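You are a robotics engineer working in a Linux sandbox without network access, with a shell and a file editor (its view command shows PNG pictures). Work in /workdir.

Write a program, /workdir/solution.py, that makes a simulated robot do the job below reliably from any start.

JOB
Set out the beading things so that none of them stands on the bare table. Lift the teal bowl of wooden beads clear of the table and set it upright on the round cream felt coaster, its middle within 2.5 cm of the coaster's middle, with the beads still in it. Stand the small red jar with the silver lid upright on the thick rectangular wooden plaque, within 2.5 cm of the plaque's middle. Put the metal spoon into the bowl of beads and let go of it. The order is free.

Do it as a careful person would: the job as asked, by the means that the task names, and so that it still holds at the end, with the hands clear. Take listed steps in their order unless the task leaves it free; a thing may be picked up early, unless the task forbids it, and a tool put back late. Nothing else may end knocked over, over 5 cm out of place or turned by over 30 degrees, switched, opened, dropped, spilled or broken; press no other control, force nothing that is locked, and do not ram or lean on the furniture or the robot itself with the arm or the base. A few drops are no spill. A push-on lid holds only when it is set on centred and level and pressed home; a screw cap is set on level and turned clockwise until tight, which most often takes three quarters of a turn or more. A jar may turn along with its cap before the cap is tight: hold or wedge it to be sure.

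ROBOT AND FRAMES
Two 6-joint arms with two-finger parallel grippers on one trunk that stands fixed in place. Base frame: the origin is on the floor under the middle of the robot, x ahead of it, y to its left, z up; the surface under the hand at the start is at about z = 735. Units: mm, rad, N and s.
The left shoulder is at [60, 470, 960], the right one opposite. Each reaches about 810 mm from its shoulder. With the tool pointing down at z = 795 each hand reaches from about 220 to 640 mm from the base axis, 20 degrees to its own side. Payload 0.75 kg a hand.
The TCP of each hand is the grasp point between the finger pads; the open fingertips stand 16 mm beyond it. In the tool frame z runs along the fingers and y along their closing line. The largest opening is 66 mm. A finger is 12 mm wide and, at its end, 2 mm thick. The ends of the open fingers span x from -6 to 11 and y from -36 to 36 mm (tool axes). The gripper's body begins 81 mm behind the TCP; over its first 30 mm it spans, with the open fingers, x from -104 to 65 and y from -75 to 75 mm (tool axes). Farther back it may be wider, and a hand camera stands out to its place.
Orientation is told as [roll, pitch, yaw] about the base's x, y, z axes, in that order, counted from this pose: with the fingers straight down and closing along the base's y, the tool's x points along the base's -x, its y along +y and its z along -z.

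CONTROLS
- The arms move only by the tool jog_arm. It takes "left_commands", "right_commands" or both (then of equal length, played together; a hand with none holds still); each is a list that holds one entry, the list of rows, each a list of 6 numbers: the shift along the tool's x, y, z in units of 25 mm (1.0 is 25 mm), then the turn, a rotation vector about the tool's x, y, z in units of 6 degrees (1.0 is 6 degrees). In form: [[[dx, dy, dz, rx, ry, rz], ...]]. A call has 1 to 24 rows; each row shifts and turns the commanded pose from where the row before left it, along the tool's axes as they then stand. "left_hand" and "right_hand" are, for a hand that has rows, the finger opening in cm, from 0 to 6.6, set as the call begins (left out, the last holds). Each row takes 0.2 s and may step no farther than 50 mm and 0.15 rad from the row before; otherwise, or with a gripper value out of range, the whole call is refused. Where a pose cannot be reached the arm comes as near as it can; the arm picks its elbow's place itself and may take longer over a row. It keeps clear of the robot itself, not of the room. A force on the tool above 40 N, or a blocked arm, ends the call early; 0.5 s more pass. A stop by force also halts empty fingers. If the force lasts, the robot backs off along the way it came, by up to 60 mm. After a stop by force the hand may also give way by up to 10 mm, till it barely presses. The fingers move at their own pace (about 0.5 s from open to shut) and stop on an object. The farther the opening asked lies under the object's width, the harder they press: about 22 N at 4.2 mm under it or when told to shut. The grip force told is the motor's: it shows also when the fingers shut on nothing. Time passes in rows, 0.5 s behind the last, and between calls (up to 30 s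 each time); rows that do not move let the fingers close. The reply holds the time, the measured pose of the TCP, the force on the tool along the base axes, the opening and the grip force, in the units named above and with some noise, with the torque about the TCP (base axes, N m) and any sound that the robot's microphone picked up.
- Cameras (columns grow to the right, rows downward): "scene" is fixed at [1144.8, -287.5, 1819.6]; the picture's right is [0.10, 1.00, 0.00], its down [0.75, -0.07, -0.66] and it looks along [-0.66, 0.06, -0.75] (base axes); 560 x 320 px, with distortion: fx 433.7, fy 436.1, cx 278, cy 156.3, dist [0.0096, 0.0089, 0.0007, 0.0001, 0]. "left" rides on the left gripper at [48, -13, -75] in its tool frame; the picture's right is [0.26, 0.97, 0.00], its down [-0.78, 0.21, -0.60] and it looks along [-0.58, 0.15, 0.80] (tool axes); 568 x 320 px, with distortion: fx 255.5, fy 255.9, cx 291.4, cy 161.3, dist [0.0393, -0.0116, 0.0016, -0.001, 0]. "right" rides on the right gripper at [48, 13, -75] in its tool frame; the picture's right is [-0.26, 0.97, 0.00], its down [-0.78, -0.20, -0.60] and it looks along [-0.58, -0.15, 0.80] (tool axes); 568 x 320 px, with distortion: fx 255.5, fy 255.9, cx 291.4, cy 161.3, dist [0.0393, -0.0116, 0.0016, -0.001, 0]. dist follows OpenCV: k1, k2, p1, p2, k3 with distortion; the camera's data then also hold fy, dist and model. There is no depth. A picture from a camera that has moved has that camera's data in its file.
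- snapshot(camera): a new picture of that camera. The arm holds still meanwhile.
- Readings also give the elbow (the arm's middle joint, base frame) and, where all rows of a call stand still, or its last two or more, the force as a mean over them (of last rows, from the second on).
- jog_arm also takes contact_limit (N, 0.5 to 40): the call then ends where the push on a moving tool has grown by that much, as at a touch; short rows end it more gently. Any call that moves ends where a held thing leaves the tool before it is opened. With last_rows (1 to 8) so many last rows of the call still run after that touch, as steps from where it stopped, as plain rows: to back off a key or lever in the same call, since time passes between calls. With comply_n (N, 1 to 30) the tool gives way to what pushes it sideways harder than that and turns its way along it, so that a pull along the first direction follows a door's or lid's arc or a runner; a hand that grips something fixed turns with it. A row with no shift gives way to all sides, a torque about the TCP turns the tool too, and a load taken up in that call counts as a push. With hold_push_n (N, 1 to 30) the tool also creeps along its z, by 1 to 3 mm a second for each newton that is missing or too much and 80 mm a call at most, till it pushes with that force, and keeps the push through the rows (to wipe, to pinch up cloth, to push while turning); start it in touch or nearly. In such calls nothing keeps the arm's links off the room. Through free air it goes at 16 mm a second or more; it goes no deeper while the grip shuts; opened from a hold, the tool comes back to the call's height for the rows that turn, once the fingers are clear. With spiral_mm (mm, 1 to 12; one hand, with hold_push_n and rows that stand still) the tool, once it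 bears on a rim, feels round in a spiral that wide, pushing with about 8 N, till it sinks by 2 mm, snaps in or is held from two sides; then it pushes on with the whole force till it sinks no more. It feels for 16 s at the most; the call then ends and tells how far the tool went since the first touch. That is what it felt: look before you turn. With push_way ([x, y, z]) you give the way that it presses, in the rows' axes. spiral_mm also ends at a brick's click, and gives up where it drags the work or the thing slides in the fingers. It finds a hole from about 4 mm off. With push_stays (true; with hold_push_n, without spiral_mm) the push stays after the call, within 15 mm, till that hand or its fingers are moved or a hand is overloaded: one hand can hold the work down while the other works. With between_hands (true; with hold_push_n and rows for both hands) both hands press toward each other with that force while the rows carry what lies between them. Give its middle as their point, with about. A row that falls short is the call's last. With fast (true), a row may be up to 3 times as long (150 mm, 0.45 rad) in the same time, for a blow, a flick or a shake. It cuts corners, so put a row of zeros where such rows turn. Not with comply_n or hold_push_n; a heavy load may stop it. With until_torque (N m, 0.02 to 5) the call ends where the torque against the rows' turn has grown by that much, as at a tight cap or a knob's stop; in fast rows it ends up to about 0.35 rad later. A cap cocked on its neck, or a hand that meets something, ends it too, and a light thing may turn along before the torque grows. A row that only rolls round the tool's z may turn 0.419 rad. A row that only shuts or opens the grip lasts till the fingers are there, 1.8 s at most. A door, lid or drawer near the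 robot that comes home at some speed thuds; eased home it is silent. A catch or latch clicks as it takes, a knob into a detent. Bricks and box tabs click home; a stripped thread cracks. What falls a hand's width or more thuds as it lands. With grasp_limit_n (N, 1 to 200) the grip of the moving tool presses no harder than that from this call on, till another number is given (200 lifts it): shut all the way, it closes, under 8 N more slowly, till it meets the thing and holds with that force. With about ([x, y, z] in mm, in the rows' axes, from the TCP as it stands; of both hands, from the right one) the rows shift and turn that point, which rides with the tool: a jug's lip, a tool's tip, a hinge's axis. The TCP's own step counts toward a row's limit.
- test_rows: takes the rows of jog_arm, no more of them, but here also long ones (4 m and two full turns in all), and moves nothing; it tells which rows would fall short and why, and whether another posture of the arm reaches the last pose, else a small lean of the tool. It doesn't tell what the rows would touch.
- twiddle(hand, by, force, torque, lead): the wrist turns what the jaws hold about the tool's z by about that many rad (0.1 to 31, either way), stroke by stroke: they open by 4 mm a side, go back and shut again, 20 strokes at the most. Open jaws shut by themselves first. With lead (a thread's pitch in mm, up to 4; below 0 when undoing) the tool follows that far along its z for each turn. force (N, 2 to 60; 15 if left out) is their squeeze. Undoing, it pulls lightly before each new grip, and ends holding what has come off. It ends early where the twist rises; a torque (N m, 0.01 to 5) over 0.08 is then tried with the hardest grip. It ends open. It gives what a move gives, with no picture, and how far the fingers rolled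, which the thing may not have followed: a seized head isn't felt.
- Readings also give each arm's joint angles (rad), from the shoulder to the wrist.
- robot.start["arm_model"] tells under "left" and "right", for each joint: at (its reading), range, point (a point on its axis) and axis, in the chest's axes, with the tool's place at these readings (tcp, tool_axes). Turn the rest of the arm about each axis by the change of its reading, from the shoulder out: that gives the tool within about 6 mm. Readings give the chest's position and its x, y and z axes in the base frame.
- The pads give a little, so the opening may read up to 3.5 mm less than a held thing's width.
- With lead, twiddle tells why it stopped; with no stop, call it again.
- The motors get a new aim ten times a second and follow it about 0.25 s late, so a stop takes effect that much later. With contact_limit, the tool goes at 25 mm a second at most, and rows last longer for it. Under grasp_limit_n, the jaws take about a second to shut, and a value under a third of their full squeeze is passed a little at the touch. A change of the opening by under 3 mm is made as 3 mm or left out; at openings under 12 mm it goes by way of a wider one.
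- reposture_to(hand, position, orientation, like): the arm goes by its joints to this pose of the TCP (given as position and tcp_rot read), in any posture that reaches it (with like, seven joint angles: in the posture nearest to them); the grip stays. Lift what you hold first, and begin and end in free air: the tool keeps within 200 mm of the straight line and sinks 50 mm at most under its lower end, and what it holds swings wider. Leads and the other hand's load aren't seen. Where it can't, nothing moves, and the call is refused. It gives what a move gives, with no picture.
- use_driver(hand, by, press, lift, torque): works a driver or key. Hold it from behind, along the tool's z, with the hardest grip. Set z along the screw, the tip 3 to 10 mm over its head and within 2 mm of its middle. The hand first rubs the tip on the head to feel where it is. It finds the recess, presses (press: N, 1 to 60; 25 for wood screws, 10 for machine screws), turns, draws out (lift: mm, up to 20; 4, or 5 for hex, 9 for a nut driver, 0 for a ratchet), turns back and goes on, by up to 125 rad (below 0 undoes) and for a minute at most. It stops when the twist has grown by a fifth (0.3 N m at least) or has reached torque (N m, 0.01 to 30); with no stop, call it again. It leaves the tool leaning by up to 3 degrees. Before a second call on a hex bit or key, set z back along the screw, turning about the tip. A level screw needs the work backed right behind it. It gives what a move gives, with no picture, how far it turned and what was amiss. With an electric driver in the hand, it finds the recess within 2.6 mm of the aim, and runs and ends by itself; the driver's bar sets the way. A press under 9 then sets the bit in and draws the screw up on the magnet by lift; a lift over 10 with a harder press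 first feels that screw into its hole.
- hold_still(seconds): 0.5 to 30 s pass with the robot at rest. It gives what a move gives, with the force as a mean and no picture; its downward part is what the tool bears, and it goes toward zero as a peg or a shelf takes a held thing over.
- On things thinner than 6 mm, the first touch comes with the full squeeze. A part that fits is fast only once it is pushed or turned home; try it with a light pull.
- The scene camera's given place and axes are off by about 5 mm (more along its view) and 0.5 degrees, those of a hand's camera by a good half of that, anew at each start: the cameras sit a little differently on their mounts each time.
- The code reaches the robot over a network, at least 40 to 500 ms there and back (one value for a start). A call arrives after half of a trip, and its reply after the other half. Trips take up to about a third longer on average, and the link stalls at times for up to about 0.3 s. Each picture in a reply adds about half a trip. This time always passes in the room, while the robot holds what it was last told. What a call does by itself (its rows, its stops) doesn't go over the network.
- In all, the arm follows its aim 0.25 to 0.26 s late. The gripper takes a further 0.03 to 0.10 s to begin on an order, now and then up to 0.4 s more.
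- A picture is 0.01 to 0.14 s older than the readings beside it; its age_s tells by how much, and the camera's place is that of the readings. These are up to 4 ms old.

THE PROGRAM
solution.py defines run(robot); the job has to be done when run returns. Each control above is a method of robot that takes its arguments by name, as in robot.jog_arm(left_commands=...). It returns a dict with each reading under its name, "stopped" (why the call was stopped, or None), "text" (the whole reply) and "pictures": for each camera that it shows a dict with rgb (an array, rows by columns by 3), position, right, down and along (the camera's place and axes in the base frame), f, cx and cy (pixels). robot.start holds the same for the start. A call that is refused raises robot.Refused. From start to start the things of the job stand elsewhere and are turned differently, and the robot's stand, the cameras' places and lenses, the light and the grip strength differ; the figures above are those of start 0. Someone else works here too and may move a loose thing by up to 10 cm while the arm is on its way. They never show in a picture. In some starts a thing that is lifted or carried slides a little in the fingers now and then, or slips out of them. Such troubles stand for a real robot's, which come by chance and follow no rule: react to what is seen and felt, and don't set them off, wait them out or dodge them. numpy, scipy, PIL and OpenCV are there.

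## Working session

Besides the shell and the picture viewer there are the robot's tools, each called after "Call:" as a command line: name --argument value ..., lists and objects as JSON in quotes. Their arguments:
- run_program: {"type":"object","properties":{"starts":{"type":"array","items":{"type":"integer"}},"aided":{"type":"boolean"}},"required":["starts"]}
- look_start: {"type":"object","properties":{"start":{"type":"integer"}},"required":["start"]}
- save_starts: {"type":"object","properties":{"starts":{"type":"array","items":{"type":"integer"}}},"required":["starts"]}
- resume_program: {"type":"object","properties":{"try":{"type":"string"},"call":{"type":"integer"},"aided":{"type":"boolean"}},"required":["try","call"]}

Start 0 reads:
clock: 0.0
left_position: [353.4, 20.4, 995.9]
left_tcp_rot: [0.012, 0.007, -0.002]
left_wrist_force: [-0.3, 0.7, -0.7]
left_moment: [0.02, 0.02, 0.01]
left_grip_width: 66.0
left_grip_force: 0.0
left_joint angles: [0.993, 0.731, 0.0, 0.665, 0.0, 1.761, 0.99]
left_elbow: [194.0, 265.0, 1144.0]
right_position: [389.3, -328.6, 1055.3]
right_tcp_rot: [-0.003, 0.009, 0.0]
right_wrist_force: [-0.4, -0.8, 0.3]
right_moment: [0.01, 0.05, -0.06]
right_grip_width: 66.0
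right_grip_force: 0.0
right_joint angles: [0.405, 0.003, 0.0, 1.583, 0.0, 1.566, 0.405]
right_elbow: [116.1, -446.0, 1260.1]
chest position: [-0.0, -0.0, 960.1]
chest axes: [[1.0, 0.0, 0.0], [0.0, 1.0, 0.0], [0.0, 0.0, 1.0]]
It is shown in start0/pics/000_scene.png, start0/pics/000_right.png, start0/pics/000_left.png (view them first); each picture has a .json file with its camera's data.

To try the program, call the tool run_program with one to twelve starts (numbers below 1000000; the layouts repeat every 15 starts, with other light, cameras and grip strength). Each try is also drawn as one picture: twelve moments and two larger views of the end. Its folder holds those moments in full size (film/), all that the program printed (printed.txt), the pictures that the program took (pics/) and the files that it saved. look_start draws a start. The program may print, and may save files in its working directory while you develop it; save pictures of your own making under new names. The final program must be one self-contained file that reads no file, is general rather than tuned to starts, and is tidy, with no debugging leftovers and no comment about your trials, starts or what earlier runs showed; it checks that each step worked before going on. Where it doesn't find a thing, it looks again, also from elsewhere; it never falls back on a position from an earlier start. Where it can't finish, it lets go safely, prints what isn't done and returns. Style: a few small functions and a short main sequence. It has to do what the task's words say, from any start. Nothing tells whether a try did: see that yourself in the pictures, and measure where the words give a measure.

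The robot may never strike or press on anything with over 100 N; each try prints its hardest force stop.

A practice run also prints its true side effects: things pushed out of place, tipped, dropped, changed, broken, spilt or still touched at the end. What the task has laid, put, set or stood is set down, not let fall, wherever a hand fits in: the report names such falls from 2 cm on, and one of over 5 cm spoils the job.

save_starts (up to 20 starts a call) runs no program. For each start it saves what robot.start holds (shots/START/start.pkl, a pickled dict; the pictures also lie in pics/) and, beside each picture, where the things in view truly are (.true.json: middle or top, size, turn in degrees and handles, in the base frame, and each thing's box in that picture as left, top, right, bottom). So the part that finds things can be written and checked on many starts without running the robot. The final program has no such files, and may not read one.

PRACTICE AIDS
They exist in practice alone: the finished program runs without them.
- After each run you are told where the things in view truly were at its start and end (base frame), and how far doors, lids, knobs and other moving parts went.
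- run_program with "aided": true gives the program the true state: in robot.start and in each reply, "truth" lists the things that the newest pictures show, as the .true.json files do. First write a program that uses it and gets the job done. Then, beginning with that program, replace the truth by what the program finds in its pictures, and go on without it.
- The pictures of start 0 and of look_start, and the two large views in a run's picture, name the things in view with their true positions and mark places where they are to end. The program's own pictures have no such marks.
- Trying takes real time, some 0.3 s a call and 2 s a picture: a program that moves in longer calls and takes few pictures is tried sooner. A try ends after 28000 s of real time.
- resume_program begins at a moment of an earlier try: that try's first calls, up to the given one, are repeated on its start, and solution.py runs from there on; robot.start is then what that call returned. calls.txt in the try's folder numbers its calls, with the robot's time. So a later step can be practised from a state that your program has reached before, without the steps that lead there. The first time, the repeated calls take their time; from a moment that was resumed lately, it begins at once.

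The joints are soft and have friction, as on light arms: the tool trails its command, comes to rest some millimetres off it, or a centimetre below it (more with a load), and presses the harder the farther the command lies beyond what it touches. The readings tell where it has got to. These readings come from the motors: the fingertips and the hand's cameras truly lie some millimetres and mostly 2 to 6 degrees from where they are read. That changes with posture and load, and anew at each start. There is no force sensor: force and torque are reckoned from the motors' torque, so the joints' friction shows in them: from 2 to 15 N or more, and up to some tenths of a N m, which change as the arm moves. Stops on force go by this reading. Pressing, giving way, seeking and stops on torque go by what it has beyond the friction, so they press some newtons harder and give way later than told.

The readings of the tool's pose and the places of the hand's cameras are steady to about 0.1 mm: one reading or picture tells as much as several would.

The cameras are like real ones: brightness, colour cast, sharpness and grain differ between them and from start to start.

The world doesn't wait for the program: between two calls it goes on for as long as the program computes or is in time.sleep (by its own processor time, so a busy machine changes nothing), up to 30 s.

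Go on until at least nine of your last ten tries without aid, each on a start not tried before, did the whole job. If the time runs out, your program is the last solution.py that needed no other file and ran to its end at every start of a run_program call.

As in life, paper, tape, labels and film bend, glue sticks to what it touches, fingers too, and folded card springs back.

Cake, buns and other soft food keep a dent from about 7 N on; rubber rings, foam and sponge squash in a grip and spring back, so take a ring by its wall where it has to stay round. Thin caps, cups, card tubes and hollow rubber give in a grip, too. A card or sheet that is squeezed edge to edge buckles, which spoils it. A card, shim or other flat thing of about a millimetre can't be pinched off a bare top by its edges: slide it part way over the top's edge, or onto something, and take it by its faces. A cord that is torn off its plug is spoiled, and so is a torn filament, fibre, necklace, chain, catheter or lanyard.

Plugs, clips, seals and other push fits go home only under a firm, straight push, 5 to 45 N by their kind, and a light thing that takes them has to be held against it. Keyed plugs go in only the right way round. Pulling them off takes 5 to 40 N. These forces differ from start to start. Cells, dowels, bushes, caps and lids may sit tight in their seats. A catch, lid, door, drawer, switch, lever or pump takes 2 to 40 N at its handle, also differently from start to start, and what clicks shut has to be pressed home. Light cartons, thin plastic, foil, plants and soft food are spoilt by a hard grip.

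```bash
cd /workdir; ls -laR . | head -50; cat start0/pics/*.json; nproc; free -g; python3 -c "import cv2, numpy, scipy; print(cv2.__version__, numpy.__version__, scipy.__version__)"; pip list 2>/dev/null
```

```text
.:
total 16
drwxr-xr-x  4 agent agent 4096 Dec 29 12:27 .
drwxr-xr-x 22 root  root  4096 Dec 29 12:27 ..
drwxr-xr-x  2 agent agent 4096 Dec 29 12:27 pics
drwxr-xr-x  3 agent agent 4096 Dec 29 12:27 start0

./pics:
total 8
drwxr-xr-x 2 agent agent 4096 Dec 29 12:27 .
drwxr-xr-x 4 agent agent 4096 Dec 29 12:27 ..

./start0:
total 12
drwxr-xr-x 3 agent agent 4096 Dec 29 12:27 .
drwxr-xr-x 4 agent agent 4096 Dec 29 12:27 ..
drwxr-xr-x 2 agent agent 4096 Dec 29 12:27 pics

./start0/pics:
total 764
drwxr-xr-x 2 agent agent   4096 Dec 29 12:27 .
drwxr-xr-x 3 agent agent   4096 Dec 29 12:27 ..
-rw-r--r-- 1 agent agent    269 Jan  1  1970 000_left.json
-rw-r--r-- 1 agent agent 235737 Jan  1  1970 000_left.png
-rw-r--r-- 1 agent agent    275 Jan  1  1970 000_right.json
-rw-r--r-- 1 agent agent 272991 Jan  1  1970 000_right.png
-rw-r--r-- 1 agent agent    274 Jan  1  1970 000_scene.json
-rw-r--r-- 1 agent agent 246620 Jan  1  1970 000_scene.png
{"position": [306.3, 6.9, 1071.1], "right": [-0.2549, 0.9668, 0.0148], "down": [0.7798, 0.1965, 0.5944], "along": [0.5718, 0.1631, -0.804], "f": 255.5, "cx": 291.4, "cy": 161.3, "fy": 255.9, "dist": [0.0393, -0.0116, 0.0016, -0.001, 0], "model": "radial", "age_s": 0.1}{"position": [341.5, -315.5, 1130.3], "right": [0.2542, 0.9672, -0.0052], "down": [0.781, -0.2021, 0.591], "along": [0.5706, -0.1543, -0.8067], "f": 255.5, "cx": 291.4, "cy": 161.3, "fy": 255.9, "dist": [0.0393, -0.0116, 0.0016, -0.001, 0], "model": "radial", "age_s": 0.122}{"position": [1144.8, -287.5, 1819.6], "right": [0.0974, 0.9952, 0.0], "down": [0.7473, -0.0731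, -0.6604], "along": [-0.6573, 0.0643, -0.7509], "f": 433.7, "cx": 278.0, "cy": 156.3, "fy": 436.1, "dist": [0.0096, 0.0089, 0.0007, 0.0001, 0], "model": "radial", "age_s": 0.102}2
               total        used        free      shared  buff/cache   available
Mem:               3           0           3           0           0           3
Swap:              0           0           0
4.12.0 2.3.5 1.16.1
```

View /workdir/start0/pics/000_scene.png

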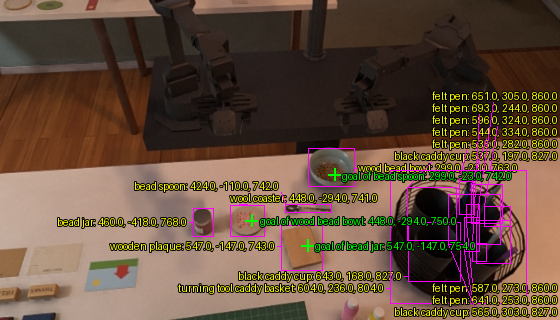

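View /workdir/start0/pics/000_left.png

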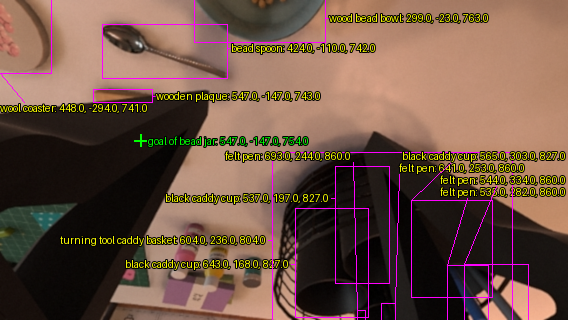

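View /workdir/start0/pics/000_right.png

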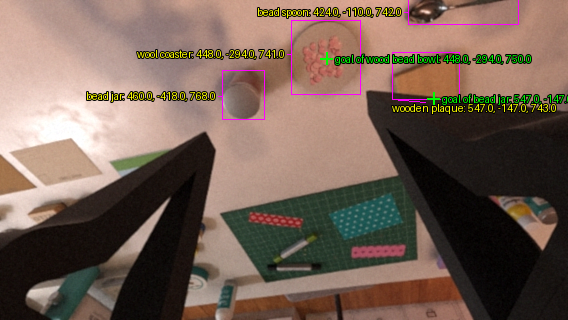

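Call:
save_starts --starts '[0,1,2,3,4,5,6,7,8,9,10,11,12,13,14]'

```text
shots/0: start.pkl, pics/000_scene.true.json, pics/000_right.true.json, pics/000_left.true.json
shots/1: start.pkl, pics/000_scene.true.json, pics/000_right.true.json, pics/000_left.true.json
shots/2: start.pkl, pics/000_scene.true.json, pics/000_right.true.json, pics/000_left.true.json
shots/3: start.pkl, pics/000_scene.true.json, pics/000_right.true.json, pics/000_left.true.json
shots/4: start.pkl, pics/000_scene.true.json, pics/000_right.true.json, pics/000_left.true.json
shots/5: start.pkl, pics/000_scene.true.json, pics/000_right.true.json, pics/000_left.true.json
shots/6: start.pkl, pics/000_scene.true.json, pics/000_right.true.json, pics/000_left.true.json
shots/7: start.pkl, pics/000_scene.true.json, pics/000_right.true.json, pics/000_left.true.json
shots/8: start.pkl, pics/000_scene.true.json, pics/000_right.true.json, pics/000_left.true.json
shots/9: start.pkl, pics/000_scene.true.json, pics/000_right.true.json, pics/000_left.true.json
shots/10: start.pkl, pics/000_scene.true.json, pics/000_right.true.json, pics/000_left.true.json
shots/11: start.pkl, pics/000_scene.true.json, pics/000_right.true.json, pics/000_left.true.json
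shots/12: start.pkl, pics/000_scene.true.json, pics/000_right.true.json, pics/000_left.true.json
shots/13: start.pkl, pics/000_scene.true.json, pics/000_right.true.json, pics/000_left.true.json
shots/14: start.pkl, pics/000_scene.true.json, pics/000_right.true.json, pics/000_left.true.json
```

```bash
cd /workdir; ls -R shots/0; cat shots/0/pics/000_scene.true.json; echo; python3 -c "
import pickle
d=pickle.load(open('shots/0/start.pkl','rb'))
for k,v in d.items():
    if k=='pictures':
        for c,p in v.items(): print(c,{a:(b if a!='rgb' else b.shape) for a,b in p.items()})
    else: print(k,repr(v))
"
```

```text
shots/0:
pics
start.pkl

shots/0/pics:
000_left.json
000_left.png
000_left.true.json
000_right.json
000_right.png
000_right.true.json
000_scene.json
000_scene.png
000_scene.true.json
{"time_s": 0.0, "things": [{"name": "wood bead bowl", "centre": [299.0, -23.0, 763.0], "size": [140.0, 136.0, 56.0], "yaw": 97.0, "tilt": 0, "foot_top_z": [735.0, 791.0], "box": [308, 148, 354, 186]}, {"name": "wool coaster", "centre": [448.0, -294.0, 741.0], "size": [100.0, 100.0, 12.0], "yaw": 2.0, "tilt": 0, "foot_top_z": [735.0, 747.0], "box": [230, 205, 264, 236]}, {"name": "bead jar", "centre": [460.0, -418.0, 768.0], "size": [52.0, 52.0, 66.0], "yaw": 44.0, "tilt": 0, "foot_top_z": [735.0, 801.0], "box": [193, 208, 213, 236]}, {"name": "wooden plaque", "centre": [547.0, -147.0, 743.0], "size": [120.0, 85.0, 16.0], "yaw": -171.0, "tilt": 0, "foot_top_z": [735.0, 751.0], "box": [281, 225, 322, 270]}, {"name": "bead spoon", "centre": [424.0, -110.0, 742.0], "size": [140.0, 29.0, 14.0], "yaw": -96.0, "tilt": 0, "foot_top_z": [735.0, 749.0], "handles": [[426.0, -91.0, 742.0]], "box": [285, 204, 331, 212]}, {"name": "black caddy cup", "centre": [537.0, 197.0, 827.0], "size":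 [104.0, 101.0, 135.0], "yaw": -90.0, "tilt": 0, "foot_top_z": [759.0, 894.0], "box": [407, 187, 456, 240]}, {"name": "felt pen", "centre": [535.0, 282.0, 860.0], "size": [13.0, 13.0, 195.0], "yaw": -90.0, "tilt": 8, "foot_top_z": [763.0, 958.0], "box": [459, 181, 473, 214]}, {"name": "felt pen", "centre": [587.0, 273.0, 860.0], "size": [13.0, 13.0, 195.0], "yaw": -90.0, "tilt": 8, "foot_top_z": [763.0, 958.0], "box": [466, 204, 479, 222]}, {"name": "black caddy cup", "centre": [643.0, 168.0, 827.0], "size": [104.0, 101.0, 135.0], "yaw": -90.0, "tilt": 0, "foot_top_z": [759.0, 894.0], "box": [408, 222, 460, 281]}, {"name": "turning tool caddy basket", "centre": [604.0, 236.0, 804.0], "handles": [[604.0, 236.0, 1105.0]], "moves": "turns", "axis": [0.0, 0.0, 1.0], "pivot": [604.0, 236.0, 755.0], "now": -0.0, "shut_open": [0.0, 360.0], "box": [390, 170, 526, 303]}, {"name": "felt pen", "centre": [544.0, 334.0, 860.0], "size": [13.0, 13.0, 195.0], "yaw": -90.0, "tilt": 8, "foot_top_z": [763.0, 958.0], "box": [471, 184, 502, 223]}, {"name": "felt pen", "centre": [641.0, 253.0, 860.0], "size": [13.0, 13.0, 195.0], "yaw": -90.0, "tilt": 8, "foot_top_z": [763.0, 958.0], "box": [464, 217, 479, 251]}, {"name": "black caddy cup", "centre": [565.0, 303.0, 827.0], "size": [104.0, 101.0, 135.0], "yaw": -90.0, "tilt": 0, "foot_top_z": [759.0, 894.0], "box": [448, 194, 500, 244]}, {"name": "felt pen", "centre": [596.0, 324.0, 860.0], "size": [13.0, 13.0, 195.0], "yaw": -90.0, "tilt": 8, "foot_top_z": [763.0, 958.0], "box": [484, 206, 510, 226]}, {"name": "felt pen", "centre": [693.0, 244.0, 860.0], "size": [13.0, 13.0, 195.0], "yaw": -90.0, "tilt": 8, "foot_top_z": [763.0, 958.0], "box": [472, 243, 486, 261]}, {"name": "felt pen", "centre": [651.0, 305.0, 860.0], "size": [13.0, 13.0, 195.0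], "yaw": -90.0, "tilt": 8, "foot_top_z": [763.0, 958.0], "box": [476, 220, 510, 263]}]}
stopped None
text 'clock: 0.0\nleft_position: [353.4, 20.4, 995.9]\nleft_tcp_rot: [0.012, 0.007, -0.002]\nleft_wrist_force: [-0.3, 0.7, -0.7]\nleft_moment: [0.02, 0.02, 0.01]\nleft_grip_width: 66.0\nleft_grip_force: 0.0\nleft_joint angles: [0.993, 0.731, 0.0, 0.665, 0.0, 1.761, 0.99]\nleft_elbow: [194.0, 265.0, 1144.0]\nright_position: [389.3, -328.6, 1055.3]\nright_tcp_rot: [-0.003, 0.009, 0.0]\nright_wrist_force: [-0.4, -0.8, 0.3]\nright_moment: [0.01, 0.05, -0.06]\nright_grip_width: 66.0\nright_grip_force: 0.0\nright_joint angles: [0.405, 0.003, 0.0, 1.583, 0.0, 1.566, 0.405]\nright_elbow: [116.1, -446.0, 1260.1]\nchest position: [-0.0, -0.0, 960.1]\nchest axes: [[1.0, 0.0, 0.0], [0.0, 1.0, 0.0], [0.0, 0.0, 1.0]]'
clock 0.0
left_position [353.4, 20.4, 995.9]
left_tcp_rot [0.012, 0.007, -0.002]
left_wrist_force [-0.3, 0.7, -0.7]
left_moment [0.02, 0.02, 0.01]
left_grip_width 66.0
left_grip_force 0.0
left_joint angles [0.993, 0.731, 0.0, 0.665, 0.0, 1.761, 0.99]
left_elbow [194.0, 265.0, 1144.0]
right_position [389.3, -328.6, 1055.3]
right_tcp_rot [-0.003, 0.009, 0.0]
right_wrist_force [-0.4, -0.8, 0.3]
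right_moment [0.01, 0.05, -0.06]
right_grip_width 66.0
right_grip_force 0.0
right_joint angles [0.405, 0.003, 0.0, 1.583, 0.0, 1.566, 0.405]
right_elbow [116.1, -446.0, 1260.1]
chest position [-0.0, -0.0, 960.1]
chest axes [[1.0, 0.0, 0.0], [0.0, 1.0, 0.0], [0.0, 0.0, 1.0]]
scene {'position': array([1144.8, -287.5, 1819.6]), 'right': array([0.0974, 0.9952, 0.    ]), 'down': array([ 0.7473, -0.0731, -0.6604]), 'along': array([-0.6573,  0.0643, -0.7509]), 'f': 433.7, 'cx': 278.0, 'cy': 156.3, 'fy': 436.1, 'dist': array([0.0096, 0.0089, 0.0007, 0.0001, 0.    ]), 'model': 'radial', 'age_s': 0.102, 'rgb': (320, 560, 3)}
right {'position': array([ 341.5, -315.5, 1130.3]), 'right': array([ 0.2542,  0.9672, -0.0052]), 'down': array([ 0.781 , -0.2021,  0.591 ]), 'along': array([ 0.5706, -0.1543, -0.8067]), 'f': 255.5, 'cx': 291.4, 'cy': 161.3, 'fy': 255.9, 'dist': array([ 0.0393, -0.0116,  0.0016, -0.001 ,  0.    ]), 'model': 'radial', 'age_s': 0.122, 'rgb': (320, 568, 3)}
left {'position': array([ 306.3,    6.9, 1071.1]), 'right': array([-0.2549,  0.9668,  0.0148]), 'down': array([0.7798, 0.1965, 0.5944]), 'along': array([ 0.5718,  0.1631, -0.804 ]), 'f': 255.5, 'cx': 291.4, 'cy': 161.3, 'fy': 255.9, 'dist': array([ 0.0393, -0.0116,  0.0016, -0.001 ,  0.    ]), 'model': 'radial', 'age_s': 0.1, 'rgb': (320, 568, 3)}
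arm_model {'left': {'at': [0.99292, 0.73077, 0.0, 0.66514, -0.00052, 1.76069, 0.9903], 'range': [[-3.05433, 3.05433], [-1.81514, 1.22173], [0.0, 0.0], [0.03491, 3.10669], [-3.05433, 3.05433], [-1.8326, 2.19911], [-3.05433, 3.05433]], 'point': [[60.0, 470.0, -48.0], [60.0, 470.0, 0.0], [60.0, 470.0, 0.0], [193.6, 265.1, 183.6], [301.2, 100.2, 218.4], [355.0, 17.7, 235.8], [354.2, 19.0, 131.1]], 'axis': [[0.0, 0.0, -1.0], [0.8376, 0.5463, 0.0], [0.0, 0.0, 0.0], [0.8376, 0.5463, 0.0], [-0.5379, 0.8248, -0.1739], [0.8376, 0.5463, 0.0005], [0.0078, -0.013, 0.9999]], 'slides': [False, False, False, False, False, False, False], 'tcp': [353.5, 20.3, 36.1], 'tool_axes': [[-1.0, 0.0017, 0.007], [0.0018, 0.9999, 0.0129], [-0.007, 0.0129, -0.9999]]}, 'right': {'at': [0.40561, 0.00314, 0.0, 1.58354, 0.00017, 1.56504, 0.40404], 'range': [[-3.05433, 3.05433], [-1.81514, 1.22173], [0.0, 0.0], [0.03491, 3.10669], [-3.05433, 3.05433], [-1.8326, 2.19911], [-3.05433, 3.05433]], 'point': [[60.0, -470.0, -48.1], [60.0, -470.0, 0.0], [60.0, -470.0, 0.0], [115.6, -446.1, 299.8], [299.3, -367.2, 296.6], [391.2, -327.7, 295.0], [390.2, -328.2, 190.3]], 'axis': [[0.0, 0.0, 1.0], [-0.3946, 0.9188, 0.0], [0.0, 0.0, 0.0], [-0.3946, 0.9188, 0.0], [0.9187, 0.3946, -0.016], [-0.3946, 0.9188, 0.0002], [-0.0096, -0.0039, -0.9999]], 'slides': [False, False, False, False, False, False, False], 'tcp': [389.4, -328.5, 95.3], 'tool_axes': [[-1.0, -0.0008, 0.0088], [-0.0008, 1.0, -0.0039], [-0.0088, -0.0039, -1.0]]}}
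```

```bash
cd /workdir; mkdir -p tmp; cat > tmp/mont.py <<'E'
import pickle, numpy as np, cv2, json, sys
def load(s): return pickle.load(open(f'shots/{s}/start.pkl','rb'))
for s in range(15):
    d=load(s)
    t=json.load(open(f'shots/{s}/pics/000_scene.true.json'))['things']
    print(s, d['left_position'], d['right_position'], d['chest position'], d['pictures']['scene']['position'], d['pictures']['scene']['f'])
    for x in t:
        if 'pen' in x['name'] or 'cup' in x['name']: continue
        print('    ',x['name'],x['centre'],x.get('size'),x.get('yaw'),x.get('foot_top_z'),x.get('handles'))
for k in range(3):
    ims=[cv2.resize(load(s)['pictures']['scene']['rgb'],None,fx=1.5,fy=1.5,interpolation=cv2.INTER_CUBIC) for s in range(k*6,min(15,k*6+6))]
    while len(ims)<6: ims.append(ims[0]*0)
    m=np.vstack([np.hstack(ims[i:i+2]) for i in (0,2,4)])
    cv2.imwrite(f'tmp/m{k}.png',m[:,:,::-1])
E
python3 tmp/mont.py
```

```text
0 [353.4, 20.4, 995.9] [389.3, -328.6, 1055.3] [-0.0, -0.0, 960.1] [1144.8 -287.5 1819.6] 433.7
     wood bead bowl [299.0, -23.0, 763.0] [140.0, 136.0, 56.0] 97.0 [735.0, 791.0] None
     wool coaster [448.0, -294.0, 741.0] [100.0, 100.0, 12.0] 2.0 [735.0, 747.0] None
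     bead jar [460.0, -418.0, 768.0] [52.0, 52.0, 66.0] 44.0 [735.0, 801.0] None
     wooden plaque [547.0, -147.0, 743.0] [120.0, 85.0, 16.0] -171.0 [735.0, 751.0] None
     bead spoon [424.0, -110.0, 742.0] [140.0, 29.0, 14.0] -96.0 [735.0, 749.0] [[426.0, -91.0, 742.0]]
     turning tool caddy basket [604.0, 236.0, 804.0] None None None [[604.0, 236.0, 1105.0]]
1 [349.3, 55.5, 975.4] [374.2, -318.7, 1061.0] [0.1, -0.0, 960.1] [1038.6   63.6 1363.6] 370.1
     wood bead bowl [326.0, 11.0, 763.0] [140.0, 136.0, 56.0] -151.0 [735.0, 791.0] None
     wool coaster [325.0, -173.0, 741.0] [100.0, 100.0, 12.0] 108.0 [735.0, 747.0] None
     bead jar [328.0, -291.0, 768.0] [52.0, 52.0, 66.0] 145.0 [735.0, 801.0] None
     wooden plaque [523.0, -280.0, 743.0] [120.0, 85.0, 16.0] 125.0 [735.0, 751.0] None
     bead spoon [568.0, -46.0, 742.0] [140.0, 29.0, 14.0] 5.0 [735.0, 749.0] [[549.0, -48.0, 742.0]]
     turning tool caddy basket [604.0, 236.0, 804.0] None None None [[604.0, 236.0, 1105.0]]
     turning tool caddy [604.0, 236.0, 743.0] [240.0, 240.0, 16.0] -90.0 [735.0, 751.0] None
2 [346.3, 75.3, 1033.5] [381.1, -356.8, 1041.1] [0.2, -0.1, 959.9] [ 914.1 -369.5 1483.1] 310.9
     wood bead bowl [348.0, 48.0, 763.0] [140.0, 136.0, 56.0] -63.0 [735.0, 791.0] None
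     wool coaster [321.0, -213.0, 741.0] [100.0, 100.0, 12.0] -146.0 [735.0, 747.0] None
     bead jar [400.0, -335.0, 768.0] [52.0, 52.0, 66.0] -38.0 [735.0, 801.0] None
     wooden plaque [555.0, -266.0, 743.0] [120.0, 85.0, 16.0] 100.0 [735.0, 751.0] None
     bead spoon [521.0, -1.0, 742.0] [140.0, 29.0, 14.0] 106.0 [735.0, 749.0] [[527.0, -20.0, 742.0]]
     turning tool caddy basket [604.0, 286.0, 804.0] None None None [[604.0, 286.0, 1105.0]]
3 [342.7, 89.5, 1009.9] [353.7, -223.3, 1075.1] [-0.1, -0.0, 960.0] [ 902.5  163.6 1451. ] 349.8
     wood bead bowl [340.0, 50.0, 763.0] [140.0, 136.0, 56.0] -146.0 [735.0, 791.0] None
     wool coaster [312.0, -185.0, 741.0] [100.0, 100.0, 12.0] -180.0 [735.0, 747.0] None
     bead jar [419.0, -302.0, 768.0] [52.0, 52.0, 66.0] 38.0 [735.0, 801.0] None
     wooden plaque [583.0, -27.0, 743.0] [120.0, 85.0, 16.0] 16.0 [735.0, 751.0] None
     bead spoon [530.0, 110.0, 742.0] [140.0, 29.0, 14.0] 148.0 [735.0, 749.0] [[546.0, 100.0, 742.0]]
     turning tool caddy basket [654.0, 335.0, 804.0] None None None [[654.0, 335.0, 1105.0]]
4 [353.3, 14.0, 974.1] [406.6, -426.7, 1029.4] [-0.0, -0.3, 959.9] [ 736.9 -549.2 1536.7] 314.9
     wood bead bowl [298.0, -53.0, 763.0] [140.0, 136.0, 56.0] 6.0 [735.0, 791.0] None
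     wool coaster [305.0, -221.0, 741.0] [100.0, 100.0, 12.0] -180.0 [735.0, 747.0] None
     bead jar [387.0, -343.0, 768.0] [52.0, 52.0, 66.0] 24.0 [735.0, 801.0] None
     wooden plaque [587.0, -216.0, 743.0] [120.0, 85.0, 16.0] -100.0 [735.0, 751.0] None
     bead spoon [560.0, 134.0, 742.0] [140.0, 29.0, 14.0] -131.0 [735.0, 749.0] [[573.0, 149.0, 742.0]]
     chipboard picture postcard [580.0, -560.0, 736.0] [130.0, 85.0, 2.0] -90.0 [735.0, 736.0] None
     chipboard postcard [520.0, -720.0, 736.0] [130.0, 85.0, 2.0] -90.0 [735.0, 736.0] None
     turning tool caddy basket [604.0, 335.0, 804.0] None None None [[604.0, 335.0, 1105.0]]
     paint bottle [750.0, 45.0, 784.0] [35.0, 35.0, 98.0] -140.0 [735.0, 833.0] None
5 [353.5, 7.8, 974.7] [356.5, -414.9, 1024.8] [-0.2, 0.0, 959.8] [ 790.6 -549.3 1513.5] 302.3
     wood bead bowl [285.0, -38.0, 763.0] [140.0, 136.0, 56.0] 135.0 [735.0, 791.0] None
     wool coaster [395.0, -351.0, 741.0] [100.0, 100.0, 12.0] 103.0 [735.0, 747.0] None
     bead jar [278.0, -415.0, 768.0] [52.0, 52.0, 66.0] 141.0 [735.0, 801.0] None
     wooden plaque [537.0, -281.0, 743.0] [120.0, 85.0, 16.0] 17.0 [735.0, 751.0] None
     bead spoon [527.0, 30.0, 742.0] [140.0, 29.0, 14.0] -85.0 [735.0, 749.0] [[525.0, 49.0, 742.0]]
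     turning tool caddy basket [604.0, 235.0, 804.0] None None None [[604.0, 235.0, 1105.0]]
6 [326.7, 135.6, 1003.9] [332.2, -122.3, 1036.0] [0.0, -0.1, 960.0] [1249.8  246.1 1615.5] 433.7
     wood bead bowl [425.0, 157.0, 763.0] [140.0, 136.0, 56.0] 83.0 [735.0, 791.0] None
     wool coaster [334.0, -93.0, 741.0] [100.0, 100.0, 12.0] -17.0 [735.0, 747.0] None
     bead jar [525.0, -238.0, 768.0] [52.0, 52.0, 66.0] -59.0 [735.0, 801.0] None
     wooden plaque [573.0, -57.0, 743.0] [120.0, 85.0, 16.0] -76.0 [735.0, 751.0] None
     bead spoon [583.0, 160.0, 742.0] [140.0, 29.0, 14.0] 66.0 [735.0, 749.0] [[575.0, 142.0, 742.0]]
7 [337.9, 107.4, 1035.5] [382.2, -291.4, 1030.8] [-0.1, -0.0, 960.0] [ 986.8 -222.4 1546.6] 323.4
     wood bead bowl [389.0, 100.0, 763.0] [140.0, 136.0, 56.0] -157.0 [735.0, 791.0] None
     wool coaster [371.0, -93.0, 741.0] [100.0, 100.0, 12.0] 80.0 [735.0, 747.0] None
     bead jar [384.0, -213.0, 768.0] [52.0, 52.0, 66.0] -56.0 [735.0, 801.0] None
     wooden plaque [604.0, -260.0, 743.0] [120.0, 85.0, 16.0] -117.0 [735.0, 751.0] None
     bead spoon [639.0, -87.0, 742.0] [140.0, 29.0, 14.0] -151.0 [735.0, 749.0] [[656.0, -78.0, 742.0]]
8 [341.4, 92.6, 976.5] [428.5, -264.8, 1019.6] [0.1, 0.1, 960.1] [ 784.7  382.4 1357.1] 366.1
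     wood bead bowl [360.0, 30.0, 763.0] [140.0, 136.0, 56.0] 81.0 [735.0, 791.0] None
     wool coaster [312.0, -117.0, 741.0] [100.0, 100.0, 12.0] 96.0 [735.0, 747.0] None
     bead jar [396.0, -288.0, 768.0] [52.0, 52.0, 66.0] -141.0 [735.0, 801.0] None
     wooden plaque [538.0, -143.0, 743.0] [120.0, 85.0, 16.0] 122.0 [735.0, 751.0] None
     bead spoon [523.0, 67.0, 742.0] [140.0, 29.0, 14.0] 156.0 [735.0, 749.0] [[541.0, 59.0, 742.0]]
     turning tool caddy basket [654.0, 285.0, 804.0] None None None [[654.0, 285.0, 1105.0]]
9 [276.1, 89.7, 1061.1] [364.7, -205.5, 1041.0] [-0.1, 0.0, 959.9] [ 969.   321.4 1434.6] 406.5
     wood bead bowl [311.0, 171.0, 763.0] [140.0, 136.0, 56.0] -10.0 [735.0, 791.0] None
     wool coaster [373.0, -140.0, 741.0] [100.0, 100.0, 12.0] 91.0 [735.0, 747.0] None
     bead jar [483.0, -305.0, 768.0] [52.0, 52.0, 66.0] -7.0 [735.0, 801.0] None
     wooden plaque [607.0, -204.0, 743.0] [120.0, 85.0, 16.0] 74.0 [735.0, 751.0] None
     bead spoon [566.0, 113.0, 742.0] [140.0, 29.0, 14.0] -138.0 [735.0, 749.0] [[580.0, 126.0, 742.0]]
10 [282.5, 64.2, 1046.2] [417.6, -243.8, 997.2] [0.1, 0.1, 959.8] [1102.4  336.3 1757.4] 433.7
     wood bead bowl [345.0, 28.0, 763.0] [140.0, 136.0, 56.0] -178.0 [735.0, 791.0] None
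     wool coaster [267.0, -241.0, 741.0] [100.0, 100.0, 12.0] 57.0 [735.0, 747.0] None
     bead jar [421.0, -234.0, 768.0] [52.0, 52.0, 66.0] 51.0 [735.0, 801.0] None
     wooden plaque [600.0, -158.0, 743.0] [120.0, 85.0, 16.0] -15.0 [735.0, 751.0] None
     bead spoon [497.0, 92.0, 742.0] [140.0, 29.0, 14.0] 103.0 [735.0, 749.0] [[502.0, 73.0, 742.0]]
     chipboard picture postcard [580.0, -560.0, 736.0] [130.0, 85.0, 2.0] -90.0 [735.0, 736.0] None
11 [335.4, 113.1, 977.1] [317.4, -158.0, 1036.0] [0.0, -0.2, 960.1] [ 581.7 -580.6 1570.9] 305.5
     wood bead bowl [387.0, 144.0, 763.0] [140.0, 136.0, 56.0] 129.0 [735.0, 791.0] None
     wool coaster [315.0, -127.0, 741.0] [100.0, 100.0, 12.0] -170.0 [735.0, 747.0] None
     bead jar [423.0, -335.0, 768.0] [52.0, 52.0, 66.0] 83.0 [735.0, 801.0] None
     wooden plaque [572.0, -224.0, 743.0] [120.0, 85.0, 16.0] -157.0 [735.0, 751.0] None
     bead spoon [584.0, 91.0, 742.0] [140.0, 29.0, 14.0] 77.0 [735.0, 749.0] [[580.0, 72.0, 742.0]]
     turning tool caddy basket [654.0, 335.0, 804.0] None None None [[654.0, 335.0, 1105.0]]
12 [353.8, 2.2, 975.1] [348.6, -340.0, 1075.5] [-0.0, -0.1, 959.9] [ 898.4  304.9 1441. ] 410.2
     wood bead bowl [349.0, 54.0, 763.0] [140.0, 136.0, 56.0] -38.0 [735.0, 791.0] None
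     wool coaster [390.0, -291.0, 741.0] [100.0, 100.0, 12.0] 22.0 [735.0, 747.0] None
     bead jar [307.0, -438.0, 768.0] [52.0, 52.0, 66.0] 88.0 [735.0, 801.0] None
     wooden plaque [597.0, -267.0, 743.0] [120.0, 85.0, 16.0] 27.0 [735.0, 751.0] None
     bead spoon [526.0, -5.0, 742.0] [140.0, 29.0, 14.0] 83.0 [735.0, 749.0] [[524.0, -24.0, 742.0]]
     turning tool caddy basket [604.0, 236.0, 804.0] None None None [[604.0, 236.0, 1105.0]]
     paint bottle [750.0, -55.0, 784.0] [35.0, 35.0, 98.0] -140.0 [735.0, 833.0] None
13 [409.0, 322.1, 1075.4] [289.7, -4.5, 1041.1] [-0.1, 0.0, 960.1] [ 741.7 -421.5 1382.2] 335.0
     wood bead bowl [270.0, 333.0, 763.0] [140.0, 136.0, 56.0] 178.0 [735.0, 791.0] None
     wool coaster [294.0, -43.0, 741.0] [100.0, 100.0, 12.0] -136.0 [735.0, 747.0] None
     bead jar [446.0, -135.0, 768.0] [52.0, 52.0, 66.0] 64.0 [735.0, 801.0] None
     wooden plaque [505.0, 13.0, 743.0] [120.0, 85.0, 16.0] 100.0 [735.0, 751.0] None
     bead spoon [522.0, 288.0, 742.0] [140.0, 29.0, 14.0] -99.0 [735.0, 749.0] [[525.0, 307.0, 742.0]]
     turning tool caddy basket [604.0, 535.0, 804.0] None None None [[604.0, 535.0, 1105.0]]
14 [346.2, 74.9, 1027.0] [315.4, -161.6, 1043.5] [-0.1, -0.1, 960.0] [ 827.9   43.  1640.5] 336.6
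     wood bead bowl [264.0, 133.0, 763.0] [140.0, 136.0, 56.0] -110.0 [735.0, 791.0] None
     wool coaster [342.0, -192.0, 741.0] [100.0, 100.0, 12.0] 86.0 [735.0, 747.0] None
     bead jar [377.0, -299.0, 768.0] [52.0, 52.0, 66.0] 57.0 [735.0, 801.0] None
     wooden plaque [585.0, -165.0, 743.0] [120.0, 85.0, 16.0] -115.0 [735.0, 751.0] None
     bead spoon [593.0, -9.0, 742.0] [140.0, 29.0, 14.0] 139.0 [735.0, 749.0] [[608.0, -22.0, 742.0]]
     turning tool caddy basket [604.0, 336.0, 804.0] None None None [[604.0, 336.0, 1105.0]]
```

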